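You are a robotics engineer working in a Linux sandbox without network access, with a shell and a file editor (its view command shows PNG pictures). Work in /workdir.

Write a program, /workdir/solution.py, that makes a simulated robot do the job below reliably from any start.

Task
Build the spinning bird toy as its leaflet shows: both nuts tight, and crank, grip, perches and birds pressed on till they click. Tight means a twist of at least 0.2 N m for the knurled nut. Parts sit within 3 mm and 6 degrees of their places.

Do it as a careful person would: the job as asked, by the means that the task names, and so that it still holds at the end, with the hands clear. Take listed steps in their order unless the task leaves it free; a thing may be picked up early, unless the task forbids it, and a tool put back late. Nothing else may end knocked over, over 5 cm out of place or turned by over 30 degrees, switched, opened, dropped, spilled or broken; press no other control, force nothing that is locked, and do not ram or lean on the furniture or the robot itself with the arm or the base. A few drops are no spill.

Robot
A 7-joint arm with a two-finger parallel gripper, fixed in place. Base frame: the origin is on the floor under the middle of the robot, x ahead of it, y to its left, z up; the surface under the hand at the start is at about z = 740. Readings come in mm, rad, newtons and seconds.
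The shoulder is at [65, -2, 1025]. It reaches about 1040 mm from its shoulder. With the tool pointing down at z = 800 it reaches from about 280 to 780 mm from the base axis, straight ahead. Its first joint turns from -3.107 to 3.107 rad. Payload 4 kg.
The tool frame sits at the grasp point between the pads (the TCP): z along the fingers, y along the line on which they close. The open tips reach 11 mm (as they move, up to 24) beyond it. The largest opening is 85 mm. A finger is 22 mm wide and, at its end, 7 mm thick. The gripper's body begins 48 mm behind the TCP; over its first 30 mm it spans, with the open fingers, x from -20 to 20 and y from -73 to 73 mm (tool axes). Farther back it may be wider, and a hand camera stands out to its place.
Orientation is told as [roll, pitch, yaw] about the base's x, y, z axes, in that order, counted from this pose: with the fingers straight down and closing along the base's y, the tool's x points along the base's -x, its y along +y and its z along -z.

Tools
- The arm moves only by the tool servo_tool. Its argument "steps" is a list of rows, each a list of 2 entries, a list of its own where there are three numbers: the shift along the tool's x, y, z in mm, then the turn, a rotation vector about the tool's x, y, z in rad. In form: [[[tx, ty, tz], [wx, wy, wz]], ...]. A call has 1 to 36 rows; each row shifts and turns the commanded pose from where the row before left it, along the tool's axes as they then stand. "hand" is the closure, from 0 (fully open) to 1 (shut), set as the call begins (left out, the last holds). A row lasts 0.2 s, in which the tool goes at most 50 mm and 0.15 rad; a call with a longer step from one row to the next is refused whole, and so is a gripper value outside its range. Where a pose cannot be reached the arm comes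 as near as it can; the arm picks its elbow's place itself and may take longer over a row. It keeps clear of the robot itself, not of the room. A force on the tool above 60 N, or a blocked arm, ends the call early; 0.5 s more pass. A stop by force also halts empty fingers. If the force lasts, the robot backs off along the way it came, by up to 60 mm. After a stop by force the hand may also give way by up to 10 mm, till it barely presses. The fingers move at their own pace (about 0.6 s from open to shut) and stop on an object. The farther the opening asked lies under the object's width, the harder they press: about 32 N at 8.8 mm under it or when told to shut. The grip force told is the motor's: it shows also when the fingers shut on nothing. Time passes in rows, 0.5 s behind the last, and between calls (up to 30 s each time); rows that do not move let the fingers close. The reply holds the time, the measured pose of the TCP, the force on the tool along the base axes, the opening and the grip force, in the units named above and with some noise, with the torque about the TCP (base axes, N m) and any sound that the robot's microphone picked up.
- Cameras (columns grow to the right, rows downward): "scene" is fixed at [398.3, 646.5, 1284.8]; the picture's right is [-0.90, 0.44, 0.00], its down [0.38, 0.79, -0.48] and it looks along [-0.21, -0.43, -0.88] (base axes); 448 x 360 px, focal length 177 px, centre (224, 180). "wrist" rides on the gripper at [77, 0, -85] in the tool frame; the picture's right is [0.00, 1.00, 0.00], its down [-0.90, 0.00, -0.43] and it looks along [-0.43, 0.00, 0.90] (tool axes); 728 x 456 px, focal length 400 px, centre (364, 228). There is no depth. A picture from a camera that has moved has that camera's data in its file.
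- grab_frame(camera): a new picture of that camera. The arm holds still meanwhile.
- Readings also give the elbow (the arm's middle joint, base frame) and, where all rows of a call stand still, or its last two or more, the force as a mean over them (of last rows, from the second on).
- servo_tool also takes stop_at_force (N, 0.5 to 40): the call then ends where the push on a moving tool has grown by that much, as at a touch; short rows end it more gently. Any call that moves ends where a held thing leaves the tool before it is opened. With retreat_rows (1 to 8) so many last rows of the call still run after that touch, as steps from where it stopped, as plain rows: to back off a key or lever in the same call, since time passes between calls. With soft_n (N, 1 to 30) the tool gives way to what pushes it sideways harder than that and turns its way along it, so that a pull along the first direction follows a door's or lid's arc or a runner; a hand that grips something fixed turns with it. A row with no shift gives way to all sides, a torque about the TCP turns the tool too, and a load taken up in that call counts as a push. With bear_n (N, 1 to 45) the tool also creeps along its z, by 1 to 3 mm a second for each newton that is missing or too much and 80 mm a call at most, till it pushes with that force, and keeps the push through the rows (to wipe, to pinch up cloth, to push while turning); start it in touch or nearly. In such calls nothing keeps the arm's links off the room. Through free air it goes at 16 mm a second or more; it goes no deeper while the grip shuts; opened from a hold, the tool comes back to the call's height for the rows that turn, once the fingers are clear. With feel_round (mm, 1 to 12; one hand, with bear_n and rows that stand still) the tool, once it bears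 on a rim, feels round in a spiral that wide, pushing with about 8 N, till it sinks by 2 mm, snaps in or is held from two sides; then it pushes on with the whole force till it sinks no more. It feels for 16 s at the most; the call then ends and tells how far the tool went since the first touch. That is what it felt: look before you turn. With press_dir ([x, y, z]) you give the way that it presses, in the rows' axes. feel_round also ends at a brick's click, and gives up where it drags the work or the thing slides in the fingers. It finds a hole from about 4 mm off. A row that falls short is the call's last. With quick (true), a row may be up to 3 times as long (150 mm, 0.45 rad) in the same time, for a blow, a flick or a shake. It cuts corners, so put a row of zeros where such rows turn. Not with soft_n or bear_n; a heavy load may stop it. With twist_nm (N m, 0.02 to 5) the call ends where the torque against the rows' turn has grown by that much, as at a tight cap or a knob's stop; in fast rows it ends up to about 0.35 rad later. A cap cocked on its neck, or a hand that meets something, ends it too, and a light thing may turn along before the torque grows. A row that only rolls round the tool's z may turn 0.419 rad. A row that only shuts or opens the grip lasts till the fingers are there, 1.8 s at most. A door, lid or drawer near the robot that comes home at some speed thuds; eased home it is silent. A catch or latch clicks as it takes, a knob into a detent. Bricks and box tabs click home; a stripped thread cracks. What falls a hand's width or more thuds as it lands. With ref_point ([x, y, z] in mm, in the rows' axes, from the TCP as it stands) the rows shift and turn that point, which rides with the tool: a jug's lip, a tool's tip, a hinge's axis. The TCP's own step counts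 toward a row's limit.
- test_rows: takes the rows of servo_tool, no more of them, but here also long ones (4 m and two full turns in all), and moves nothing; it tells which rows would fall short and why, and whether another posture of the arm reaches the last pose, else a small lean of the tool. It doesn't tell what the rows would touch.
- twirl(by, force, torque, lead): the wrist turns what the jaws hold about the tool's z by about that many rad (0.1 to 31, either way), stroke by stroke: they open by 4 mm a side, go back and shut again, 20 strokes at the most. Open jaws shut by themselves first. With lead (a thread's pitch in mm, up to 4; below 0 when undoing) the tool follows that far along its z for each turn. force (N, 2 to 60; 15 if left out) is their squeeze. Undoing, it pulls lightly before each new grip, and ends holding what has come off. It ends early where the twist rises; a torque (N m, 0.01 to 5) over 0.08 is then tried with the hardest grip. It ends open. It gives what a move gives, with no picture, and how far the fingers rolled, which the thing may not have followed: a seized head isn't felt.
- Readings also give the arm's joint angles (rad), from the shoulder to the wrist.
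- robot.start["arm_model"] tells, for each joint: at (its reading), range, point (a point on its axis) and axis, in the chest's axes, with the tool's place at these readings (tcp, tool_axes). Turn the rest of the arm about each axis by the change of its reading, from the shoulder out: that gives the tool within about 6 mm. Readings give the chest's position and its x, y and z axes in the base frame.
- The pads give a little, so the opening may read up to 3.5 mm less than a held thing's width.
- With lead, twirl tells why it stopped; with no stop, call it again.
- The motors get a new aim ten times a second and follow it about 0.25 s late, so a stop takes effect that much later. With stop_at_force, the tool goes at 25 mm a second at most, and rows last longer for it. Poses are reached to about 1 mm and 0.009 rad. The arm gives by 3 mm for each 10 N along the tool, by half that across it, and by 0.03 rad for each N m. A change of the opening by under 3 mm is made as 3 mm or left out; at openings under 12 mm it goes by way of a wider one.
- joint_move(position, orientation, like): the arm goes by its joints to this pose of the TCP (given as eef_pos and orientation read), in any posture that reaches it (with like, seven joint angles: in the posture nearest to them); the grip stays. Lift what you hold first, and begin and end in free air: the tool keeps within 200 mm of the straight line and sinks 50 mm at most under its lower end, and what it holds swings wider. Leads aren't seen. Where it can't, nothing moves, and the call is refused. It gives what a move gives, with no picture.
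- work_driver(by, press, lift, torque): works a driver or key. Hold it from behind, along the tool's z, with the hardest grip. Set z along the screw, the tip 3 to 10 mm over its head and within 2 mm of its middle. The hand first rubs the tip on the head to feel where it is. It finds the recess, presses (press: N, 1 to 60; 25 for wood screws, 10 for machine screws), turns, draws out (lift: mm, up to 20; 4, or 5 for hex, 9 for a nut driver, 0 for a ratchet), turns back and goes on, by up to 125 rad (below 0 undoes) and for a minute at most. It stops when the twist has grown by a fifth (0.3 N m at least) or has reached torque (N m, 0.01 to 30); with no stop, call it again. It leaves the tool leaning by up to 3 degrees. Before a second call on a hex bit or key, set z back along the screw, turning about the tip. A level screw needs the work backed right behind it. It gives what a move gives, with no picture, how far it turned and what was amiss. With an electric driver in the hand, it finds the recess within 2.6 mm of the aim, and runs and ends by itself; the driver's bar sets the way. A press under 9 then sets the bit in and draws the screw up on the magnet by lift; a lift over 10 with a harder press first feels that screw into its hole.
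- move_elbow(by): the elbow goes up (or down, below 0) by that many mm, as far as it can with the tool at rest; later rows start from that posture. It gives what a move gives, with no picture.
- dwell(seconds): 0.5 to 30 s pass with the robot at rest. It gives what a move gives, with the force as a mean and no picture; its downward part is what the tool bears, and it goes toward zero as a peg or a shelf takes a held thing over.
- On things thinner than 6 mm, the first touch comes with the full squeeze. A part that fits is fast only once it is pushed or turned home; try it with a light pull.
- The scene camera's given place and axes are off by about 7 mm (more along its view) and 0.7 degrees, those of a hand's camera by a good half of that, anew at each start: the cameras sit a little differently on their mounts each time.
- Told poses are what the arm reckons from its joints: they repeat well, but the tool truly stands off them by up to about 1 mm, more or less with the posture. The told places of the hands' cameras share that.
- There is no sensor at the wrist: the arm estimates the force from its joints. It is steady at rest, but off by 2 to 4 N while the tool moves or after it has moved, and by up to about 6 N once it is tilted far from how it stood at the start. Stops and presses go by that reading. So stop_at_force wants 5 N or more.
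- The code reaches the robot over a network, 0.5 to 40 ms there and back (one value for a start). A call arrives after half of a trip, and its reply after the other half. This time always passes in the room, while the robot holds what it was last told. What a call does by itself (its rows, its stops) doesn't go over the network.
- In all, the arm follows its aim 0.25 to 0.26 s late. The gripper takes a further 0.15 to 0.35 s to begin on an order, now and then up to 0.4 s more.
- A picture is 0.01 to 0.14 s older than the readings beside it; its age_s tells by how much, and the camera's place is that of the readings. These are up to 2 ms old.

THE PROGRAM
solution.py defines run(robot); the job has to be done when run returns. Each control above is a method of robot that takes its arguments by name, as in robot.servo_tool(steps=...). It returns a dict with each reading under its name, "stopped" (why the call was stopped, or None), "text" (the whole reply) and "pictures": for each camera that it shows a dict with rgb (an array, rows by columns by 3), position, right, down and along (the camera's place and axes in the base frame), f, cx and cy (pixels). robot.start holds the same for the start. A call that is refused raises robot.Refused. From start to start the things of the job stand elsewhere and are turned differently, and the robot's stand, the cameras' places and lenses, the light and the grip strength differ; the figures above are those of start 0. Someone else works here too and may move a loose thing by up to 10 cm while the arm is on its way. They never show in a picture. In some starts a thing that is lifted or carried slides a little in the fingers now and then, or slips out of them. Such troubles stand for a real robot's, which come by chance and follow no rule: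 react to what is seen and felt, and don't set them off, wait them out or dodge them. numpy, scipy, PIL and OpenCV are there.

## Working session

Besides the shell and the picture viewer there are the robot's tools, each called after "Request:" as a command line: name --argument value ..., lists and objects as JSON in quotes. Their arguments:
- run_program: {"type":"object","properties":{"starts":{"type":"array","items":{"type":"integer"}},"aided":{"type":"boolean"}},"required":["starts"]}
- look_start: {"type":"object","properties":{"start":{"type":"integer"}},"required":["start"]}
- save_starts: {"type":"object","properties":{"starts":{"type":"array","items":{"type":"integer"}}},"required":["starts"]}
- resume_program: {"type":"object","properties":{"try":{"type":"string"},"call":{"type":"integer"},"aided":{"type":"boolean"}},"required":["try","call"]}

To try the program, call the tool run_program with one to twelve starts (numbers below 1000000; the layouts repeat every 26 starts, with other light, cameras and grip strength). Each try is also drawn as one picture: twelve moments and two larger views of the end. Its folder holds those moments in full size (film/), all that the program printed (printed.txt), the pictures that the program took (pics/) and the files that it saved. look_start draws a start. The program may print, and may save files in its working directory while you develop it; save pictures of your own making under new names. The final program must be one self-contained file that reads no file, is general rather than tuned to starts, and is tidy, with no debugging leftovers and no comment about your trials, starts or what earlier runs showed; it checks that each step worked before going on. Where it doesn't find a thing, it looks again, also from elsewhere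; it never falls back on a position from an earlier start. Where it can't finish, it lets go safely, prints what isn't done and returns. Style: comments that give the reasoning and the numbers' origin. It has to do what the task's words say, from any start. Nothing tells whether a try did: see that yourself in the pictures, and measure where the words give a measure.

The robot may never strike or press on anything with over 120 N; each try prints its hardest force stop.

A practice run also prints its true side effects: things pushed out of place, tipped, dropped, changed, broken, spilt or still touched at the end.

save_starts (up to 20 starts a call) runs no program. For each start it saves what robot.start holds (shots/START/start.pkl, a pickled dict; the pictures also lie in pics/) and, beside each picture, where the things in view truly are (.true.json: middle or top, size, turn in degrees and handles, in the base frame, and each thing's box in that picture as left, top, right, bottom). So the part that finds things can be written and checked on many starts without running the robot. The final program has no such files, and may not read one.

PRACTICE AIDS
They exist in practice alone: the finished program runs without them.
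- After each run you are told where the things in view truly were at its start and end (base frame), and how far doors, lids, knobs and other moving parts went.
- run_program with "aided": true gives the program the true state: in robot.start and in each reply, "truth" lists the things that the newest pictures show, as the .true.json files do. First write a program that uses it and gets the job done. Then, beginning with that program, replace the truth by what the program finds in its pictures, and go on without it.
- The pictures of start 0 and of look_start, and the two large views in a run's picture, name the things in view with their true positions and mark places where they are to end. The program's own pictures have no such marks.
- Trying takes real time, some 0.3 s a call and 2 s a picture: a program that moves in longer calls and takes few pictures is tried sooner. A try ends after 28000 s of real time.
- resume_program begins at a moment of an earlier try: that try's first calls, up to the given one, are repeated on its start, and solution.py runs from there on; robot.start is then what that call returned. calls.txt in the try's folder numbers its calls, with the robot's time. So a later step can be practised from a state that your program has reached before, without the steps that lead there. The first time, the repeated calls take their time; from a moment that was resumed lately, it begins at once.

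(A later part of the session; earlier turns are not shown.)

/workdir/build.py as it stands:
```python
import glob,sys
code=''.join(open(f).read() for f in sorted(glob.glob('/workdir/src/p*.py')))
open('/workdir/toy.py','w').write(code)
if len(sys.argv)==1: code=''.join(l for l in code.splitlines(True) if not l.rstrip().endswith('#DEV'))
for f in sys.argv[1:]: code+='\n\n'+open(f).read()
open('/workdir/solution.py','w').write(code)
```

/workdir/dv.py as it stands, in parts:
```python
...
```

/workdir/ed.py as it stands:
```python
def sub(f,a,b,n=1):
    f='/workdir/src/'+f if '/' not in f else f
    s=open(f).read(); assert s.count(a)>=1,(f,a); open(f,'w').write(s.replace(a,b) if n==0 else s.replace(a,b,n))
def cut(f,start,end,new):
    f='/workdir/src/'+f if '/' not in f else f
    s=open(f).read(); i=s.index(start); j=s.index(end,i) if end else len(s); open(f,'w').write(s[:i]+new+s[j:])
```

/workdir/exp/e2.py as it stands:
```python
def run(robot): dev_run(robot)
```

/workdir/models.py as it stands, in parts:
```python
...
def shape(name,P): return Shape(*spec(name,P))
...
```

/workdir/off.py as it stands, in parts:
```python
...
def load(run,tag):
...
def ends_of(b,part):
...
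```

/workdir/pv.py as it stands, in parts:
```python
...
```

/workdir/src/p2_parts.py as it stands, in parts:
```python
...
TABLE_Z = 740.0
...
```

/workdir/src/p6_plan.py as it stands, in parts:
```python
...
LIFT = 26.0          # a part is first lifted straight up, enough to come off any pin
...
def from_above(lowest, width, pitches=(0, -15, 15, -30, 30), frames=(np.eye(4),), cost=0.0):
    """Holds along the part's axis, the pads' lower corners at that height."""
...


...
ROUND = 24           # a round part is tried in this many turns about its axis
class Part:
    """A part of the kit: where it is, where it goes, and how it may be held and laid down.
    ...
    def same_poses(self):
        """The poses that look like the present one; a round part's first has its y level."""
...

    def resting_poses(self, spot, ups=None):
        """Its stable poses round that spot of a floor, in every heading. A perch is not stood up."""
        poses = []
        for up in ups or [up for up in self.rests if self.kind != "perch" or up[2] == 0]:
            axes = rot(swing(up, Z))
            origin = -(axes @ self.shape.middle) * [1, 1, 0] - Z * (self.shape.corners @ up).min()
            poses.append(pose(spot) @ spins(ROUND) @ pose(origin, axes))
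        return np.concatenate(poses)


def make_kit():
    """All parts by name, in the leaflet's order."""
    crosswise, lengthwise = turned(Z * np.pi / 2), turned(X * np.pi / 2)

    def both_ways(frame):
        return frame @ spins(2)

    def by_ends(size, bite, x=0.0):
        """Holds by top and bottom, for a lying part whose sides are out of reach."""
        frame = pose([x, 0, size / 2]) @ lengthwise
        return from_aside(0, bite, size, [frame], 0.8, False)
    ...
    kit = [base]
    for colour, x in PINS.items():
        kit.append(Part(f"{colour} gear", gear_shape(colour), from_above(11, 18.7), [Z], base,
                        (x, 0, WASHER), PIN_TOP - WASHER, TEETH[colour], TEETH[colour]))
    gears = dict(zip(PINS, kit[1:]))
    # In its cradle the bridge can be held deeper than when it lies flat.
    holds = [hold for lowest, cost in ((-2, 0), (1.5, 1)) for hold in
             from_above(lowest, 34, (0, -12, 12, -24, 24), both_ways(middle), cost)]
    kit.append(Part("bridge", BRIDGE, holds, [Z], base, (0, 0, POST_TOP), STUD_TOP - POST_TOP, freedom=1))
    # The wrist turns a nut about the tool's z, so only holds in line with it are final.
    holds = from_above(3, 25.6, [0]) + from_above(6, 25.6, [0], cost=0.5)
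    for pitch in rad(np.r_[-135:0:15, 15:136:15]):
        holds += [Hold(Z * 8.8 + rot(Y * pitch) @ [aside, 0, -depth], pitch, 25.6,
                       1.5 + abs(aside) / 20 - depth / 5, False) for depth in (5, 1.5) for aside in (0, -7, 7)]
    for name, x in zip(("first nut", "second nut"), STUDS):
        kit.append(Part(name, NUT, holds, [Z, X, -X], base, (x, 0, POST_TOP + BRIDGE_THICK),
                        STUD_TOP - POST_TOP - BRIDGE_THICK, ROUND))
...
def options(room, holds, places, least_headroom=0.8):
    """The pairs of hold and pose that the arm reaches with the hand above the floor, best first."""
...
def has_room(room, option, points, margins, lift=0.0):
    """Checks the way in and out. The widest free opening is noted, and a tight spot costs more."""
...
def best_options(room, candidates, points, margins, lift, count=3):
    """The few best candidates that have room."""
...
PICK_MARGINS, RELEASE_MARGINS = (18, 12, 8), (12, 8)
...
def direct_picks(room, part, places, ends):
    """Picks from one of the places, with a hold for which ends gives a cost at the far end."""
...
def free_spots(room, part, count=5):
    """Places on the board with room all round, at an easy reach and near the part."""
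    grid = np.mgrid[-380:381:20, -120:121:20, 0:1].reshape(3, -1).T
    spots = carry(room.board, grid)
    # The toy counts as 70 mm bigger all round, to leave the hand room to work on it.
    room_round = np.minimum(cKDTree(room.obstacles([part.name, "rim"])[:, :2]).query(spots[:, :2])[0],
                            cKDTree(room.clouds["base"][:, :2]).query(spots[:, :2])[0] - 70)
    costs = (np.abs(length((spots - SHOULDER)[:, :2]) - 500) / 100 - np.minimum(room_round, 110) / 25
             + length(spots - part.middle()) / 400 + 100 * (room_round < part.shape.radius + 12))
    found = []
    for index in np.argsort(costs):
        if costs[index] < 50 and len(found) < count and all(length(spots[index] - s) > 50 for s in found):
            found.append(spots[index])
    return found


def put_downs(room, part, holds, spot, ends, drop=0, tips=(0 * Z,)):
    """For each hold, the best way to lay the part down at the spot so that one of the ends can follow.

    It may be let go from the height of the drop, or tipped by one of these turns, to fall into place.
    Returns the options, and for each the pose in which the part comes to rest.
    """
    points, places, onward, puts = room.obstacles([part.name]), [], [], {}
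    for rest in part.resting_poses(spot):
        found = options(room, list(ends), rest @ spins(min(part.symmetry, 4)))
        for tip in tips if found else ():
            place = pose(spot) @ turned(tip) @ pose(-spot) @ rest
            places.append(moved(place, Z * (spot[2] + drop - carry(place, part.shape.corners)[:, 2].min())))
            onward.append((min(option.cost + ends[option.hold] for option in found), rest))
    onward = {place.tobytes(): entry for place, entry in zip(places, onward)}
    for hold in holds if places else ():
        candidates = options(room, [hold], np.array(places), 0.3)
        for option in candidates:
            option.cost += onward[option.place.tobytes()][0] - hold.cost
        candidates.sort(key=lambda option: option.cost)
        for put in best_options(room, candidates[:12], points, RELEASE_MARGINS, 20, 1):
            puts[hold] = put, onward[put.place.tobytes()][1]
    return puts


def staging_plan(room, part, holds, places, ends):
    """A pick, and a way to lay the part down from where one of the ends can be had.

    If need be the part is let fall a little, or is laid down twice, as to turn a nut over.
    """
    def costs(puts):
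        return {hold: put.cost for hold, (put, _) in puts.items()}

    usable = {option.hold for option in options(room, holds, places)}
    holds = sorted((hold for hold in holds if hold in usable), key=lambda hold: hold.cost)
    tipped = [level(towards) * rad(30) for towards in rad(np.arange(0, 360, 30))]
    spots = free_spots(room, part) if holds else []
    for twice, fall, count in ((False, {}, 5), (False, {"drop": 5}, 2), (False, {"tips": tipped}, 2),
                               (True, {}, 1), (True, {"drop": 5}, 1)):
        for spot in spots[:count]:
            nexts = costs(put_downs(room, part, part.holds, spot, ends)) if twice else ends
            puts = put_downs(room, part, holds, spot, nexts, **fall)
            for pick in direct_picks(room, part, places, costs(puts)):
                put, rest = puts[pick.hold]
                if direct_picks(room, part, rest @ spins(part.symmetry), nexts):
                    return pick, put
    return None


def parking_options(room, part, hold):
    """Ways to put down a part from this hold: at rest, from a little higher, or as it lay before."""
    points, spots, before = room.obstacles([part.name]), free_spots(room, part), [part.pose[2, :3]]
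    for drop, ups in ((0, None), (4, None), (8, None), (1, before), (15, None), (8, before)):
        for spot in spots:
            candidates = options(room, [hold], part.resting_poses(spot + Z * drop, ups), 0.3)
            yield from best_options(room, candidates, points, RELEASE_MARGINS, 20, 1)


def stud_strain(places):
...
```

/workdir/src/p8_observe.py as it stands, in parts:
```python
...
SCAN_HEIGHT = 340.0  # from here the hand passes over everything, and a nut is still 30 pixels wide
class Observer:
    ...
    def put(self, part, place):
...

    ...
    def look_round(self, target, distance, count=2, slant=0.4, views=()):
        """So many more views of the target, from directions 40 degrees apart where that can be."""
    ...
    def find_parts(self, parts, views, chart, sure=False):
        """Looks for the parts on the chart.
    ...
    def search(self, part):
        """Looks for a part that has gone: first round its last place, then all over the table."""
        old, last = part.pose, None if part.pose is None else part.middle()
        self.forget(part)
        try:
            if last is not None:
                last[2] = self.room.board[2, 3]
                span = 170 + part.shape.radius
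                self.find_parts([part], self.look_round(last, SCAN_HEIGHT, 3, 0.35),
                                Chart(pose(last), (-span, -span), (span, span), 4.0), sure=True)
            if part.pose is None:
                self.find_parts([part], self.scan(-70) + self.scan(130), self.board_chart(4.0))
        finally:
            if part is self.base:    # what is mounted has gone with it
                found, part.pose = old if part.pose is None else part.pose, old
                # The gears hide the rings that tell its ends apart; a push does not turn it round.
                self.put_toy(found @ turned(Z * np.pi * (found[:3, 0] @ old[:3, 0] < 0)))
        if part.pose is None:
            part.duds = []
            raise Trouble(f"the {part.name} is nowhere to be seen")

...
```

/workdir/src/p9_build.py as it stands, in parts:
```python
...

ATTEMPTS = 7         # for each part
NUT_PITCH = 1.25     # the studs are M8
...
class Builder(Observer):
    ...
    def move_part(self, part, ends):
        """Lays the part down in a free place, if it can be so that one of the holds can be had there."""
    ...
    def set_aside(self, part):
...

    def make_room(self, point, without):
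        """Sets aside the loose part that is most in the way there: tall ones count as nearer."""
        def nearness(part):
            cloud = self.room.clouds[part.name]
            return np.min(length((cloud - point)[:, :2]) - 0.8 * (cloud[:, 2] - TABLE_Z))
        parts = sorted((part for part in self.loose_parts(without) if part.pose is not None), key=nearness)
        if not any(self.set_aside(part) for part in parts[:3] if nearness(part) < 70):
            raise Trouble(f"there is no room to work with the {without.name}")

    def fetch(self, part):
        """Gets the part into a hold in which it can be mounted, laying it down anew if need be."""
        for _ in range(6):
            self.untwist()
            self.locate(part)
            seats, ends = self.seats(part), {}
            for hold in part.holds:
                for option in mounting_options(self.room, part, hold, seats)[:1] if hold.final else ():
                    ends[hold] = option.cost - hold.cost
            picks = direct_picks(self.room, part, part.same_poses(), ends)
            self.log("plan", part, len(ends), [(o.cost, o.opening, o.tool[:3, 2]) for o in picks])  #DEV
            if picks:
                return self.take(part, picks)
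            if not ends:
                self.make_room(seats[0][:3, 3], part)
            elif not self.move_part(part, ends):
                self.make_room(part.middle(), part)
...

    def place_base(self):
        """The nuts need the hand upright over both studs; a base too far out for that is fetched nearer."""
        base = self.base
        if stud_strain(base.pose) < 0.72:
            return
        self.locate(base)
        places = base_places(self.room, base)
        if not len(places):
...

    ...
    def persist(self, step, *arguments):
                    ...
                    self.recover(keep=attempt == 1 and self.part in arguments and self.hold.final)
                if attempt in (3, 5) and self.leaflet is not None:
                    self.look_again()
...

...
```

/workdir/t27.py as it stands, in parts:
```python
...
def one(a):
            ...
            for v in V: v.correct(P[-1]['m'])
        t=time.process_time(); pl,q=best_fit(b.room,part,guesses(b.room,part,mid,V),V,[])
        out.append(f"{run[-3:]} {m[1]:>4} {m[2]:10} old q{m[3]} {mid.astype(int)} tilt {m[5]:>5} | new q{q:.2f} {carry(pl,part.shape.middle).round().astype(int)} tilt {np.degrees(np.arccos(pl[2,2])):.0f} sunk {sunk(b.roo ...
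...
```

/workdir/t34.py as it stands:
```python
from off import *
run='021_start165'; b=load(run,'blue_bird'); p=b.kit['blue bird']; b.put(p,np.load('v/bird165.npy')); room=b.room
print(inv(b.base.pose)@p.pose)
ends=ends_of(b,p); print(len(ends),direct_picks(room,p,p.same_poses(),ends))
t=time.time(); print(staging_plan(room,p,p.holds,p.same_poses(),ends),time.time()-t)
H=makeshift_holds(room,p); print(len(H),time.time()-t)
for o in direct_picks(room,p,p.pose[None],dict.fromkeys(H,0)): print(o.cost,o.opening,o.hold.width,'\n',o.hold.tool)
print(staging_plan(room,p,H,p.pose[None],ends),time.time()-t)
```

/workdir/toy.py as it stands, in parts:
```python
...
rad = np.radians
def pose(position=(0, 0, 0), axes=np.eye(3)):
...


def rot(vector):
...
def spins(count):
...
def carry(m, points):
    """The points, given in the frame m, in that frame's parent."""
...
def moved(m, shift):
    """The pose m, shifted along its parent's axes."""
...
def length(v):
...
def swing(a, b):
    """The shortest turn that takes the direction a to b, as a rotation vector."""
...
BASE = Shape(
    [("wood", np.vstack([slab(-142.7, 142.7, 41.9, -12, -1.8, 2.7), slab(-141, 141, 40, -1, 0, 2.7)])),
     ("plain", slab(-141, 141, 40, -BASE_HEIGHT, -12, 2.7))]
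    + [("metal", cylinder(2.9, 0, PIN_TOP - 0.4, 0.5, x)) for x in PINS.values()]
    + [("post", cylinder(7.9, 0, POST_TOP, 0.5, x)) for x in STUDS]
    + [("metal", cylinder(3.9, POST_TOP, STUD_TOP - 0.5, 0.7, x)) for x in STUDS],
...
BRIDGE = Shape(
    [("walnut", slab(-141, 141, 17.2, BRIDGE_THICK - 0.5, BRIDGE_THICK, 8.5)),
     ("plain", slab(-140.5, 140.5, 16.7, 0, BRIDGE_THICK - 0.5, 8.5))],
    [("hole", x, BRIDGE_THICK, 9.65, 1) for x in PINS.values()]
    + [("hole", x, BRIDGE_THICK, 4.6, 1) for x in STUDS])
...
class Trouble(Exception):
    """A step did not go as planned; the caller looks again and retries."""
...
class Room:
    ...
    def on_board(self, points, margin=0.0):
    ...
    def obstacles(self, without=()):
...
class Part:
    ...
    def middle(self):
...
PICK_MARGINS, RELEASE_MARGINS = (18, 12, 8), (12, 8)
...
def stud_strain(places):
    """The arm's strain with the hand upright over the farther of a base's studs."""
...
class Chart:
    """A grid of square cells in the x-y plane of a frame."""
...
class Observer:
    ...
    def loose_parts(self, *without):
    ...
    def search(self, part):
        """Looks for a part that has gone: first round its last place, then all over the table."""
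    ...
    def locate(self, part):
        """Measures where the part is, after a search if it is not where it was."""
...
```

```bash
cd /workdir; cat > e.py <<'E'
from ed import *
sub('p6_plan.py','''    kit.append(Part("bridge"''','''    for roll, lowest in ((7, 3.2), (13, 1.5)):    # close beside the base, the hand must lean away from it
        frames = [frame @ pose(Z * lowest, rot(X * rad(side * roll))) for frame in both_ways(middle) for side in (-1, 1)]
        holds += from_above(0, 35, (0, -12, 12), frames, 1 + roll / 10)
    kit.append(Part("bridge"''')
sub('p6_plan.py','''    usable = {option.hold for option in options(room, holds, places)}
''','''    points = room.obstacles([part.name])
    usable = {option.hold for option in options(room, holds, places) if has_room(room, option, points, [8], LIFT)}
''')
sub('p6_plan.py','''100 * (room_round < part.shape.radius + 12))''','''100 * (room_round < min(part.shape.radius, 55) + 12))''')
sub('p6_plan.py','''def put_downs(''','''def resting_poses(room, part, spot, ups=None):
    """The part's stable poses round that spot, in each heading that has room. A perch is not stood up."""
    poses, corners = [], part.shape.corners
    for up in ups or [up for up in part.rests if part.kind != "perch" or up[2] == 0]:
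        axes = rot(swing(up, Z))
        origin = -(axes @ part.shape.middle) * [1, 1, 0] - Z * (corners @ up).min()
        poses += list(pose(spot) @ spins(ROUND) @ pose(origin, axes))
    others, skin = cKDTree(room.obstacles([part.name, "rim"])[:, :2]), part.shape.skin(5.0)[0]
    return np.reshape([place for place in poses if room.on_board(carry(place, corners), 20).all()
                       and others.query(carry(place, skin)[:, :2])[0].min() > 10], (-1, 4, 4))


def put_downs(''')
cut('p6_plan.py','''
    def resting_poses(self''','''

def make_kit''','')
sub('p6_plan.py','part.resting_poses(spot)','resting_poses(room, part, spot)')
sub('p6_plan.py','part.resting_poses(spot + Z * drop, ups)','resting_poses(room, part, spot + Z * drop, ups)')
sub('p6_plan.py','''            yield from best_options(room, candidates, points, RELEASE_MARGINS, 20, 1)
''','''            yield from best_options(room, candidates, points, RELEASE_MARGINS, 20, 1)
    yield from best_options(room, options(room, [hold], part.pose[None], 0), points, RELEASE_MARGINS, 20, 1)
''')
sub('p6_plan.py','''from a little higher, or as it lay before."""''','''from a little higher, as or where it lay before."""''')
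sub('p8_observe.py','''                last[2] = self.room.board[2, 3]
                span = 170 + part.shape.radius
                self.find_parts([part], self.look_round(last, SCAN_HEIGHT, 3, 0.35),
                                Chart(pose(last), (-span, -span), (span, span), 4.0), sure=True)
''','''                last[2], span = self.room.board[2, 3], 170 + part.shape.radius
                # Aiming 45 mm up keeps the line of sight clear of the toy, on which it may lie.
                self.find_parts([part], self.look_round(last + Z * 45, SCAN_HEIGHT - 45, 3, 0.35),
                                Chart(pose(last), (-span, -span), (span, span), 4.0), sure=True)
''')
E
python3 e.py; python3 build.py exp/dev.py exp/e2.py; cat > t30.py <<'E'
from off import *
b=load('021_start172','bridge'); p=b.kit['bridge']; room=b.room; p0=p.pose
print(len(p.holds))
for dz in (0,-4):
 for dy in (0,2,4,6,8,10):
    b.put(p,moved(p0,b.base.pose[:3,1]*dy+Z*dz)); ends=ends_of(b,p)
    print(dz,dy,len(ends),[(round(o.cost,1),o.opening,o.hold.tool[:3,2].round(2)) for o in direct_picks(room,p,p.same_poses(),ends)][:1])
b.put(p,p0)
t=time.time(); print([o.place[:3,3] for o in itertools.islice(parking_options(room,p,p.holds[0]),3)],time.time()-t)
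E
python3 t30.py; python3 t34.py | tail -12
```

```text
44
0 0 40 [(np.float64(4.0), 53, array([ 0.21,  0.12, -0.97]))]
0 2 40 [(np.float64(4.9), 53, array([ 0.21,  0.12, -0.97]))]
0 4 40 [(np.float64(6.1), 47, array([ 0.21,  0.22, -0.95]))]
0 6 40 [(np.float64(7.0), 47, array([ 0.21,  0.22, -0.95]))]
0 8 40 []
0 10 40 []
-4 0 40 [(np.float64(4.6), 43, array([ 0.21,  0.12, -0.97]))]
-4 2 40 []
-4 4 40 []
-4 6 40 []
-4 8 40 []
-4 10 40 []
[] 0.5060689449310303
 [ 0.    0.    0.    1.  ]]
5.313097771560896 62.17231163393472 44.17231163393472 
 [[ -0.55   0.72   0.42 -13.65]
 [ -0.36   0.25  -0.9   12.35]
 [ -0.76  -0.64   0.12  14.4 ]
 [  0.     0.     0.     1.  ]]
5.317073177176878 62.17231163393471 44.17231163393471 
 [[  0.55  -0.72   0.42 -13.65]
 [  0.36  -0.25  -0.9   12.35]
 [  0.76   0.64   0.12  14.4 ]
 [  0.     0.     0.     1.  ]]
(<toy.Option object at 0x7f3b541338c0>, <toy.Option object at 0x7f3b54145780>) 38.48313522338867
```

```bash
cd /workdir; ls shots | tr '\n' ' '; python3 - <<'E'
import json,glob
f=sorted(glob.glob('shots/16/pics/*scene*.true.json'))[0]; d=json.load(open(f)); print(type(d)); 
for t in (d if isinstance(d,list) else d.get('things',d)): print(str(t)[:200])
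E
```

```text
0 1 10 11 12 13 14 15 16 17 18 19 2 20 21 22 23 24 25 26 27 28 29 3 30 4 5 52 6 7 78 8 9 <class 'dict'>
{'name': 'toy base', 'centre': [491.0, -112.0, 778.0], 'size': [286.0, 84.0, 56.0], 'yaw': -92.0, 'tilt': 0, 'foot_top_z': [750.0, 806.0], 'box': [184, 206, 221, 243]}
{'name': 'green gear', 'centre': [410.0, 98.0, 768.0], 'size': [71.0, 71.0, 37.0], 'yaw': 74.0, 'tilt': 0, 'foot_top_z': [750.0, 787.0], 'box': [191, 248, 206, 261]}
{'name': 'red gear', 'centre': [553.0, 86.0, 768.0], 'size': [55.0, 55.0, 37.0], 'yaw': -102.0, 'tilt': 0, 'foot_top_z': [750.0, 787.0], 'box': [170, 239, 181, 249]}
{'name': 'yellow gear', 'centre': [683.0, -5.0, 758.0], 'size': [55.0, 55.0, 37.0], 'yaw': -43.0, 'tilt': 0, 'foot_top_z': [740.0, 777.0], 'box': [162, 224, 171, 232]}
{'name': 'blue gear', 'centre': [672.0, 192.0, 764.0], 'size': [55.0, 55.0, 37.0], 'yaw': 179.0, 'tilt': 13, 'foot_top_z': [740.0, 788.0], 'box': [137, 247, 149, 258]}
{'name': 'gear bridge', 'centre': [412.0, -159.0, 761.0], 'size': [282.0, 34.0, 8.0], 'yaw': -88.0, 'tilt': 0, 'foot_top_z': [757.0, 765.0], 'box': [207, 209, 229, 239]}
{'name': 'knurled nut', 'centre': [587.0, 213.0, 757.0], 'size': [26.0, 26.0, 14.0], 'yaw': -52.0, 'tilt': 0, 'foot_top_z': [750.0, 764.0]}
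{'name': 'knurled nut', 'centre': [512.0, 163.0, 757.0], 'size': [26.0, 26.0, 14.0], 'yaw': 164.0, 'tilt': 0, 'foot_top_z': [750.0, 764.0]}
{'name': 'green crank', 'centre': [489.0, -453.0, 758.0], 'size': [44.0, 18.0, 31.0], 'yaw': -69.0, 'tilt': 90, 'foot_top_z': [748.0, 768.0]}
{'name': 'red perch', 'centre': [614.0, -362.0, 805.0], 'size': [15.0, 15.0, 110.0], 'yaw': -88.0, 'tilt': 0, 'foot_top_z': [750.0, 860.0]}
{'name': 'red bird', 'centre': [366.0, -281.0, 759.0], 'size': [46.0, 18.0, 32.0], 'yaw': -46.0, 'tilt': 87, 'foot_top_z': [749.0, 769.0]}
{'name': 'yellow perch', 'centre': [540.0, -365.0, 787.0], 'size': [15.0, 15.0, 75.0], 'yaw': -88.0, 'tilt': 0, 'foot_top_z': [750.0, 825.0]}
{'name': 'yellow bird', 'centre': [432.0, -524.0, 759.0], 'size': [46.0, 18.0, 32.0], 'yaw': 88.0, 'tilt': 87, 'foot_top_z': [749.0, 769.0]}
{'name': 'blue perch', 'centre': [574.0, -260.0, 757.0], 'size': [15.0, 15.0, 40.0], 'yaw': 86.0, 'tilt': 90, 'foot_top_z': [750.0, 765.0]}
{'name': 'blue bird', 'centre': [507.0, -377.0, 759.0], 'size': [46.0, 18.0, 32.0], 'yaw': 94.0, 'tilt': 87, 'foot_top_z': [749.0, 769.0]}
{'name': 'grey work board', 'centre': [497.0, -156.0, 751.0], 'size': [860.0, 330.0, 23.0], 'yaw': -88.0, 'tilt': 0, 'foot_top_z': [740.0, 763.0], 'box': [132, 187, 249, 296]}
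```

```bash
cd /workdir; python3 - <<'E'
import json,glob
from toy import *
out=[]
for s in range(26):
    T={}
    for f in glob.glob(f'shots/{s}/pics/*.true.json'):
        d=json.load(open(f))
        for t in d['things'] if 'things' in d else list(d.values())[0]: T[t['name']]=t
    if 'toy base' not in T or 'gear bridge' not in T: out.append((s,None)); continue
    P=lambda t:pose(t['centre'],rot(Z*rad(t['yaw'])))
    a=carry(P(T['toy base']),BASE.skin()[0]); b=carry(P(T['gear bridge']),BRIDGE.skin()[0])
    out.append((s,int(cKDTree(a[:,:2]).query(b[:,:2])[0].min()),int(T['gear bridge']['foot_top_z'][0])))
print(out)
E
```

```text
[(0, 64, 757), (1, 70, 757), (2, 21, 757), (3, 108, 757), (4, 78, 757), (5, 121, 757), (6, 158, 757), (7, 71, 757), (8, 105, 757), (9, 71, 757), (10, 70, 757), (11, 40, 757), (12, 35, 757), (13, 106, 757), (14, 60, 757), (15, 14, 757), (16, 12, 757), (17, 35, 757), (18, 54, 757), (19, 26, 757), (20, 31, 757), (21, 38, 757), (22, 26, 757), (23, 71, 757), (24, 106, 757), (25, 19, 757)]
```

```bash
cd /workdir; awk '$1>=960 && $1<=1260' runs/021_start165/log.txt | cut -c1-170; echo; awk '$1>=675 && $1<=960' runs/021_start166/log.txt | cut -c1-170
```

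```text
962 pregrasp grip q0.87 at [352 462 758] d [-0.1 -0.4  0. ] [-5.7 12.3 -0.2] tilt 90.1 pics [128] 
965 closed grip 16.0 [0.37 0.  ] [-1.2  0.6 -1. ]
965 hold grip q0.74 at [352 462 758] d [ 0.6  0.  -0.1] [ 0.   1.1 -0.1] tilt 91.5 pics [129] tight 0.74 loose 0.76
967 hold grip q0.76 at [351 462 784] d [ 0.2 -0.  -0.1] [ 0.   0.4 -0.1] tilt 91.9 pics [130] 
973 hold grip q0.70 at [500 411 848] d [ 0.  -0.1  0. ] [ 0.   0.  -0.1] tilt 0.2 pics [131] 
973 parent crank q0.59 at [489 400 814] d [ 0.2  0.1 -0. ] [-0.   0.   0.2] tilt 0.2 pics [131] 
975 down pos [0.3 1.1 0.8] F [-0.8  0.9  4.2] w 16.0  []
976 press pos [ 0.5  0.  -0.4] F [-0.4  1.3  6.9] w 16.0  []
977 press pos [ 0.4  0.3 -0.7] F [-0.4  0.6  9.7] w 16.0  []
978 press pos [ 0.5  0.2 -1. ] F [ 0.   1.1 13.1] w 16.0  []
979 press pos [ 0.6  0.1 -1.2] F [-0.4  0.8 15.3] w 16.0  []
980 press pos [ 0.6  0.1 -1.6] F [-0.2  0.2 18.4] w 16.0  []
981 press pos [ 0.7  0.1 -3.1] F [ 0.5  1.4 20.2] w 16.0  ['heard: snap']
990 inspect grip q0.73 at [499 411 832] d [-0.1 -0.4  0.4] [ 0.   0.  -1.3] tilt 0.2 pics [132, 133] 
997 measure blue perch q0.85 at [686 251 757] d [ 2.3  2.  -0.9] [ 16.8 -10.9   2.8] tilt 88.4 pics [134, 135] 
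997 plan blue perch 13 []
997 awkward blue perch 91 True
1029 pregrasp blue perch q0.83 at [686 251 757] d [-0. -0. -0.] [-0. -0.  0.] tilt 90.0 pics [136] 
1033 closed blue perch 0.0 [4.06 0.01] [-2.1  2.3  5.2]
1033 TROUBLE the fingers missed the blue perch None
1042 measure blue perch q0.85 at [692 241 757] d [15.1 -9.2 -1.5] [-23.2 161.  -10.6] tilt 86.7 pics [137, 138] 
1042 plan blue perch 13 []
1042 awkward blue perch 111 True
1073 pregrasp blue perch q0.82 at [691 241 758] d [-0.1 -0.1  0. ] [-0.1  0.  -0.2] tilt 89.9 pics [139] 
1077 closed blue perch 0.0 [5.54 0.01] [-0.9  4.5  5.4]
1077 TROUBLE the fingers missed the blue perch None
1086 measure blue perch q0.82 at [689 229 757] d [  0.3 -12.6  -1.2] [ 3.4 29.2 -8.5] tilt 88.4 pics [140, 141] 
1086 plan blue perch 13 []
1086 awkward blue perch 111 True
1118 pregrasp blue perch q0.78 at [689 229 758] d [-0.  -0.2  0. ] [-0.1  0.  -0. ] tilt 89.9 pics [142] 
1122 closed blue perch 0.0 [5.86 0.01] [-0.5  3.3  7.1]
1122 TROUBLE the fingers missed the blue perch None
1132 measure base q0.83 at [535 336 778] d [-0.2 -0.4  0.6] [-0.1  0.1 -0.1] tilt 0.1 pics [143, 144, 145] 
1132 refused [ 1.6   0.53  0.61  2.12  1.15  0.43 -2.67] would fall short: row 21, 22 (row 21: joint 6, 7 at its end (1 is at the shoulder); short by 11.0 mm and 0.14 rad
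1148 candidate blue perch q0.78 at [691 215 758] d [0. 0. 0.] [0. 0. 0.] tilt 89.1 pics [153, 152, 151] 
1148 candidate yellow perch q0.61 at [675 181 789] d [0. 0. 0.] [0. 0. 0.] tilt 0.6 pics [153, 152, 151] 
1148 candidate red perch q0.84 at [728 234 804] d [0. 0. 0.] [0. 0. 0.] tilt 0.3 pics [153, 152, 151] 
1148 candidate blue bird q0.71 at [743 -47 759] d [0. 0. 0.] [0. 0. 0.] tilt 85.0 pics [154, 153] 
1148 candidate yellow bird q0.65 at [782  36 760] d [0. 0. 0.] [0. 0. 0.] tilt 87.9 pics [154, 153] 
1148 candidate yellow bird q0.65 at [782  36 760] d [0. 0. 0.] [0. 0. 0.] tilt 87.8 pics [154, 153] 
1148 candidate red bird q0.66 at [900 186 748] d [0. 0. 0.] [0. 0. 0.] tilt 86.1 pics [154, 153] 
1148 candidate red bird q0.66 at [900 186 748] d [0. 0. 0.] [0. 0. 0.] tilt 86.1 pics [154, 153] 
1163 measure blue perch q0.83 at [692 215 758] d [ 0.8 -0.6 -0.2] [0.5 4.7 0.1] tilt 89.1 pics [155, 156] 
1163 plan blue perch 13 []
1163 awkward blue perch 108 False
1163 aside red perch
1198 measure red perch q0.88 at [729 233 804] d [ 0.6 -1.4 -1.1] [-0.3  0.1  3.6] tilt 0.3 pics [157, 158] 
1205 pregrasp red perch q0.72 at [729 234 805] d [-0.   0.1 -0.1] [-0.2  0.5 90. ] tilt 0.5 pics [159] 
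1208 closed red perch 14.7 [0.29 0.  ] [-1.1  0.4  2.7]
1208 hold red perch q0.76 at [729 233 805] d [ 0.  -0.6  0.3] [ 0.2 -0.2 -0.4] tilt 1.1 pics [160] tight 0.76 loose 0.78
1210 hold red perch q0.73 at [729 234 830] d [-0.   0.2  0.2] [-0.1 -0.3  0.1] tilt 1.2 pics [161] 
1215 hold red perch q0.93 at [223 471 778] d [ 0.2 -0.   0.3] [-0.  -0.  -0.1] tilt 90.1 pics [162] 
1226 measure blue perch q0.81 at [692 215 756] d [-0.1  0.3 -0.7] [-0.3 -3.8  0.1] tilt 90.8 pics [163, 164] 
1226 plan blue perch 13 []
1245 pregrasp blue perch q0.84 at [692 215 757] d [ 0.4  0.  -0.1] [ 48.5 163.7   0.2] tilt 90.1 pics [165] 
1248 closed blue perch 14.5 [0.5  0.01] [-1.4  0.7  0.9]
1248 hold blue perch q0.83 at [693 215 757] d [ 0.1  0.1 -0.1] [-0.   1.1 -0.2] tilt 91.0 pics [166] 
1250 hold blue perch q0.83 at [693 215 783] d [-0.1 -0.1 -0. ] [-0.   0.3 -0.1] tilt 91.3 pics [167] 
1254 hold blue perch q0.89 at [308 584 778] d [-0.2  0.2 -0.3] [-0.  1. -0.] tilt 91.1 pics [168] 

676 twirl pos [-0.3  0.4 -0.5] F [ 0.2  1.2 -0.1] w 37.9 the twist at the wrist rose to the torque asked for ['fingers rolled: 8.762', 'strokes: 5']
686 inspect second nut q0.71 at [654 280 800] d [-0.4  0.4  0.5] [-0.1 -0.1 -0.5] tilt 0.5 pics [76, 77] 
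697 measure crank q0.74 at [797 314 752] d [ 1.8 -0.2 -0.9] [-0.9  4.2 -0.6] tilt 120.3 pics [78, 79] 
697 plan crank 36 []
697 awkward crank 114 True
730 pregrasp crank q0.61 at [797 314 753] d [-0.6 -0.1 -0.3] [-0.1  0.1  0.1] tilt 120.4 pics [80] 
734 closed crank 21.1 [5.82 0.01] [3.6 3.  2.2]
734 TROUBLE the fingers missed the crank None
744 measure crank q0.66 at [799 318 749] d [10.1  2.9 -6.3] [ 6.6 10.3 23.2] tilt 123.9 pics [81, 82] 
744 plan crank 36 []
744 awkward crank 60 True
777 pregrasp crank q0.54 at [799 318 751] d [ 0.   0.2 -0.1] [ 0.1 -0.   0.1] tilt 123.8 pics [83] 
782 closed crank 20.9 [1.54 0.  ] [2.  5.  1.3]
782 TROUBLE the fingers missed the crank None
793 measure crank q0.59 at [799 317 748] d [  3.1  -2.8 -12.7] [ 31.9 -20.   12.8] tilt 86.4 pics [84, 85] 
804 measure crank q0.51 at [800 318 748] d [  3.4  -2.3 -12.6] [ 34.8 -27.1  14. ] tilt 80.4 pics [84, 85, 86, 87] 
804 plan crank 36 []
804 awkward crank 39 False
804 aside red perch
839 measure red perch q0.92 at [759 261 805] d [-0.  -1.3 -0.4] [-0.1  0.  -1.4] tilt 0.1 pics [88, 89] 
846 pregrasp red perch q0.81 at [759 261 805] d [-0.1  0.1 -0.2] [ -0.3   0.3 180. ] tilt 0.3 pics [90] 
850 closed red perch 14.9 [1.12 0.01] [ 1.4  1.5 -1.2]
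850 hold red perch q0.94 at [759 262 804] d [-0.5  0.3  0.9] [-0.1 -0.5  0. ] tilt 0.3 pics [91] 
851 hold red perch q0.91 at [759 262 830] d [-0.1  0.   0.3] [ 0.  -0.1  0. ] tilt 0.3 pics [92] 
859 hold red perch q0.89 at [263 469 776] d [ 0.3 -0.  -0.5] [ 0.   0.3 -0. ] tilt 90.3 pics [93] 
864 untwist [ 0.01  1.02 -0.88  2.2   0.52 -0.09  0.82]
873 untwisted True [ 1.02 -0.1  -0.04  2.04 -0.02  0.5   0.02]
880 measure crank q0.76 at [800 318 747] d [ 0.3  0.1 -2.9] [-3.3  7.3  0.7] tilt 86.2 pics [94, 95] 
880 plan crank 36 []
880 awkward crank 46 True
912 pregrasp crank q0.85 at [800 318 749] d [ 0.2  0.2 -0. ] [-0.1  0.  -0.2] tilt 86.3 pics [96] 
916 closed crank 21.6 [2.73 0.  ] [4.2 2.2 0.5]
916 hold crank q0.51 at [800 319 748] d [-2.2  0.6  1.9] [ 1.6  0.3 -1.4] tilt 85.5 pics [97] tight 0.32 loose 0.51 SLID
918 hold crank q0.84 at [801 316 769] d [ 3.7 -1.   2.7] [ 6.6 15.  -7. ] tilt 83.5 pics [98] tight 0.29 loose 0.84 SLID
922 hold crank q0.86 at [530 173 777] d [ 0.1 -0.  -0. ] [-0.1  0.3 -0.1] tilt 90.2 pics [99] 
930 measure crank q0.82 at [532 173 758] d [1.  0.4 0.3] [ 0.3 -0.1  1. ] tilt 90.1 pics [100, 101] 
930 plan crank 36 [(1.6, 62, [0.65, -0.28, -0.71])]
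```

```bash
cd /workdir; python3 pv.py 021_start165 136,139 0 1 2; cp v/s.png v/a.png; python3 pv.py 021_start166 80,83 0 1 2; python3 -c "
import cv2,numpy as np
cv2.imwrite('v/s.png',np.vstack([cv2.imread('v/a.png'),cv2.imread('v/s.png')]))"
```

```text
(no output)
```

View /workdir/v/s.png

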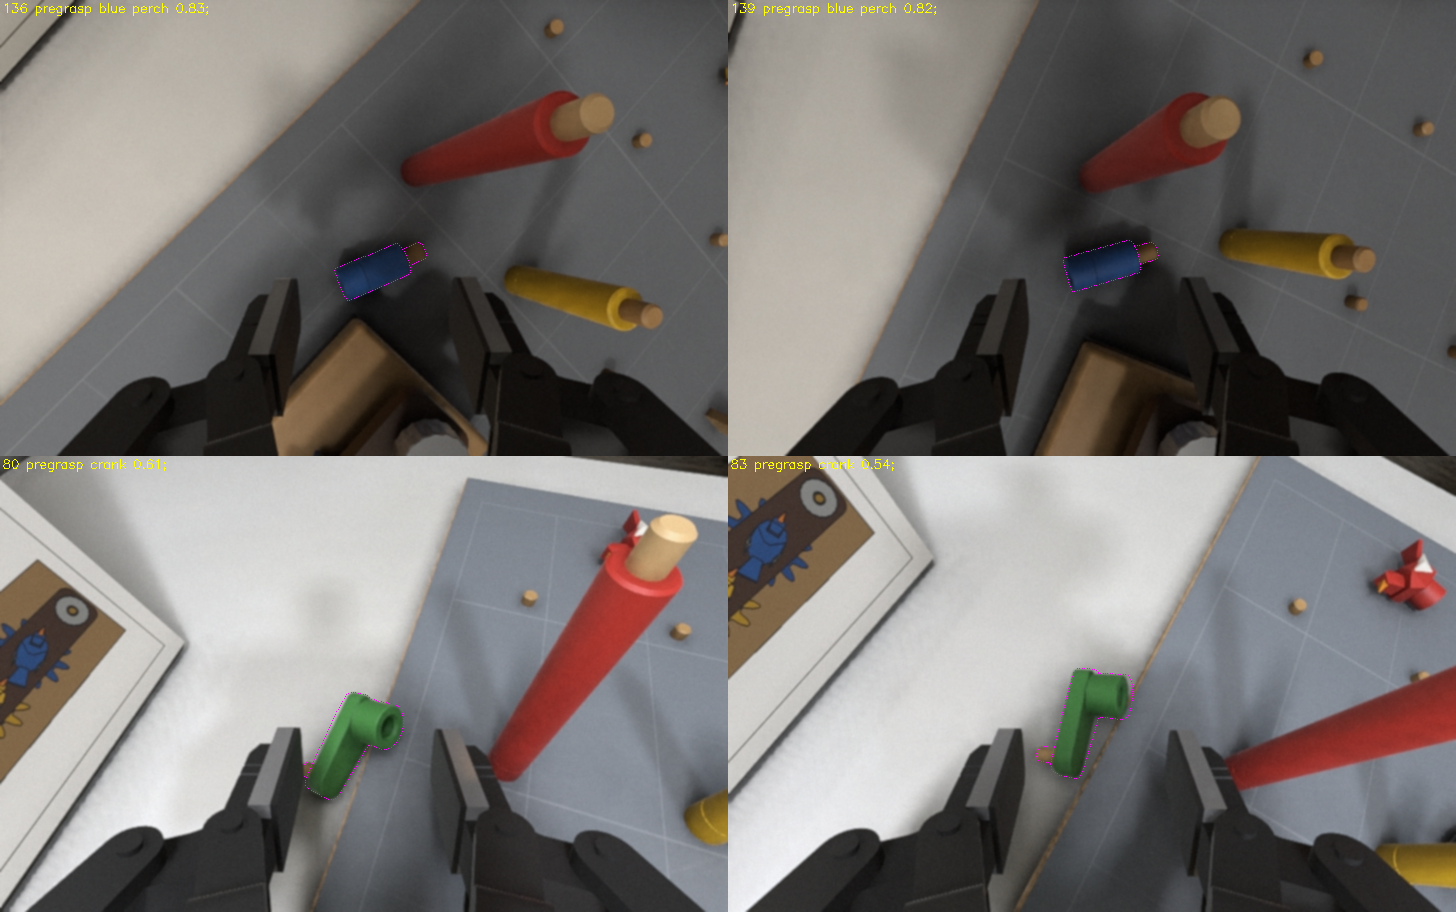

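```bash
cd /workdir; cat > e.py <<'E'
from ed import *
sub('p9_build.py','ATTEMPTS = 7         # for each part','ATTEMPTS = 10        # for each part')
sub('p9_build.py','if attempt in (3, 5) and','if attempt in (3, 5, 8) and')
cut('p9_build.py','    def make_room(','    def fetch(','''    def neighbours(self, point, without):
        """The loose parts that are most in the way there: tall ones count as nearer."""
        def nearness(part):
            cloud = self.room.clouds[part.name]
            return np.min(length((cloud - point)[:, :2]) - 0.8 * (cloud[:, 2] - TABLE_Z))
        parts = [part for part in self.loose_parts(without) if part.pose is not None and nearness(part) < 70]
        return sorted(parts, key=nearness)[:3]

    def make_room(self, point, without):
        if not any(self.set_aside(part) for part in self.neighbours(point, without)):
            raise Trouble(f"there is no room to work with the {without.name}")

    def set_free(self, part):
        """Sets aside a neighbour that alone bars all usual holds on the part. Returns whether it has."""
        def can_take(*without):
            return best_options(self.room, options(self.room, part.holds, part.same_poses()),
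                                self.room.obstacles([part.name, *without]), PICK_MARGINS, LIFT, 1)
        return not can_take() and any(can_take(other.name) and self.set_aside(other)
                                      for other in self.neighbours(part.middle(), part))

''')
sub('p9_build.py','''            elif not self.move_part(part, ends):''','''            elif not (self.set_free(part) or self.move_part(part, ends)):''')
cut('p9_build.py','''        """The nuts need the hand upright''','''        self.locate(base)
        places''','''        """Moves the base if it is too far out to turn the nuts, or leaves no room to take the bridge."""
        base, bridge = self.base, self.kit["bridge"]
        # Beside the bridge's half width of 17 mm, a finger needs 16.
        hems_in = bridge.pose is not None and length(self.room.clouds["base"] - bridge.middle()).min() < 33
        if stud_strain(base.pose) < 0.72 and not hems_in:
            return
''')
E
python3 e.py; python3 build.py exp/dev.py exp/e2.py; sed -i 's/guesses(b.room,part,mid,V)/guesses(b.room,part,mid,V,[])/; s/Pool(4)/Pool(2)/' t27.py; for k in bird crank; do python3 t27.py measure $k 021 > v/$k.txt; done; python3 t27.py candidate bird 021_start16 > v/cb.txt; python3 t27.py measure perch 021_start16 > v/perch.txt;  python3 t27.py measure grip 021_start1 > v/grip.txt; cat v/bird.txt v/crank.txt v/cb.txt v/perch.txt v/grip.txt | python3 -c "
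import sys,re
n=0
for l in sys.stdin:
    m=re.search(r'old q(\S+).*new q(\S+)',l)
    if m:
        n+=1
        if abs(float(m[1])-float(m[2]))>0.06: print(l.rstrip())
print(n)"
```

```text
163 1393 yellow bird old q0.03 [ 475  437 1000] tilt  57.4 | new q0.12 [489 425 758] tilt 88 sunk 2.1  [188, 189] 1.2s
165 1491 blue bird  old q0.03 [575 293 793] tilt 109.8 | new q0.21 [580 288 793] tilt 86 sunk -19.1  [212, 213] 0.9s
173 1113 blue bird  old q0.47 [563  -5 761] tilt  85.5 | new q0.12 [578  -4 762] tilt 84 sunk -1.7  [141, 142] 0.9s
173 1122 blue bird  old q0.24 [563  -5 761] tilt  85.6 | new q0.39 [589  22 759] tilt 86 sunk 0.1  [141, 142, 143, 144] 2.0s
164  892 grip       old q0.72 [840 121 758] tilt  89.9 | new q0.80 [840 121 759] tilt 89 sunk -0.7  [112, 113] 0.2s
165  921 grip       old q0.09 [340 454 758] tilt  90.0 | new q0.78 [352 463 758] tilt 94 sunk 0.2  [121, 122] 0.2s
167  905 grip       old q0.02 [187 450 762] tilt 180.0 | new q0.14 [173 431 760] tilt 74 sunk 0.7  [108, 109] 1.1s
171
```

```bash
cd /workdir; awk '$1>=1060 && $1<=1175' runs/021_start173/log.txt | cut -c1-170; python3 pv.py 021_start173 141,142,143,144 110 2 4
```

```text
1066 untwisted True [-0.47 -0.1   0.    2.05 -0.01  0.49  0.01]
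1071 measure blue bird q0.67 at [ 643 -616  754] d [-0.2  0.6 -0.3] [-0.4 -4.8 -3.5] tilt 62.8 pics [135, 136] 
1071 plan blue bird 16 []
1071 awkward blue bird 35 True
1083 pregrasp blue bird q0.77 at [ 643 -616  754] d [ 0.   0.2 -0. ] [ 0.   0.  -0.1] tilt 62.8 pics [137] 
1087 closed blue bird 41.7 [0.96 0.  ] [-0.6  1.3  2.6]
1087 hold blue bird q0.76 at [ 644 -615  755] d [ 0.2 -0.1  0.3] [-0.5  0.1  0.7] tilt 63.2 pics [138] tight 0.76 loose 0.79
1089 hold blue bird q0.75 at [ 643 -615  779] d [-0.2  0.   0.3] [-0.2 -0.1  0.3] tilt 63.3 pics [139] 
1094 hold blue bird q0.82 at [550 -23 778] d [-0.3  0.2  0.3] [-0.3 -0.2  0.2] tilt 87.0 pics [140] 
1098 untwist [ 1.37  1.35  1.04  2.26 -0.54 -0.13 -1.13]
1108 untwisted True [ 0.11 -0.1   0.08  2.05  0.02  0.49 -0.02]
1113 measure blue bird q0.47 at [563  -5 761] d [ 9.6 16.7  0.9] [ 10.2 -18.1 -10.9] tilt 85.5 pics [141, 142] 
1122 measure blue bird q0.24 at [563  -5 761] d [ 9.6 16.6  0.6] [ 10.1 -18.  -10.9] tilt 85.6 pics [141, 142, 143, 144] 
1134 candidate blue bird q0.58 at [588  22 760] d [0. 0. 0.] [0. 0. 0.] tilt 85.5 pics [147, 145, 146] 
1134 candidate blue bird q0.58 at [588  22 760] d [0. 0. 0.] [0. 0. 0.] tilt 85.5 pics [147, 145, 146] 
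1142 measure blue bird q0.69 at [589  23 758] d [ 0.4  0.8 -2. ] [ 0.6  0.3 -0.2] tilt 86.5 pics [148, 149] 
1142 plan blue bird 16 [(2.0, 64, [0.07, -0.45, -0.89])]
1151 pregrasp blue bird q0.74 at [589  22 759] d [-0.  -0.6 -0. ] [-0.1 -0.  -0.2] tilt 87.2 pics [150] 
1155 closed blue bird 46.0 [0.49 0.  ] [-0.7  1.  -0.8]
1155 hold blue bird q0.83 at [589  22 759] d [-0.1 -0.3  0.7] [ 0.1 -0.9 -0.1] tilt 86.2 pics [151] 
1157 hold blue bird q0.82 at [589  22 784] d [-0.2  0.   0.2] [-0.  -0.4  0. ] tilt 85.8 pics [152] 
1164 hold blue bird q0.76 at [ 659 -241  859] d [ 0.1 -0.  -0.3] [-0.2  0.2  0.1] tilt 0.8 pics [153] 
1164 parent blue perch q0.79 at [ 659 -242  816] d [-0.1  0.1 -0. ] [-0.1 -0.1  0. ] tilt 0.9 pics [153] 
1166 down pos [ 0.3 -0.7  0.9] F [0.6 0.6 2.8] w 46.0  []
1167 press pos [-0.3 -0.1 -0.2] F [0.6 1.1 5.5] w 46.0  []
1168 press pos [ 0.5 -0.1 -0.3] F [-1.   2.5  8.8] w 46.0  []
1169 press pos [ 0.7 -0.1 -0.5] F [-1.   2.7 12.1] w 46.0  []
1170 press pos [ 0.7  0.3 -0.7] F [-0.7  2.6 14.3] w 46.0  []
1171 press pos [ 0.6 -0.2 -2. ] F [-0.9  1.7 16.5] w 46.0  ['heard: snap']
```

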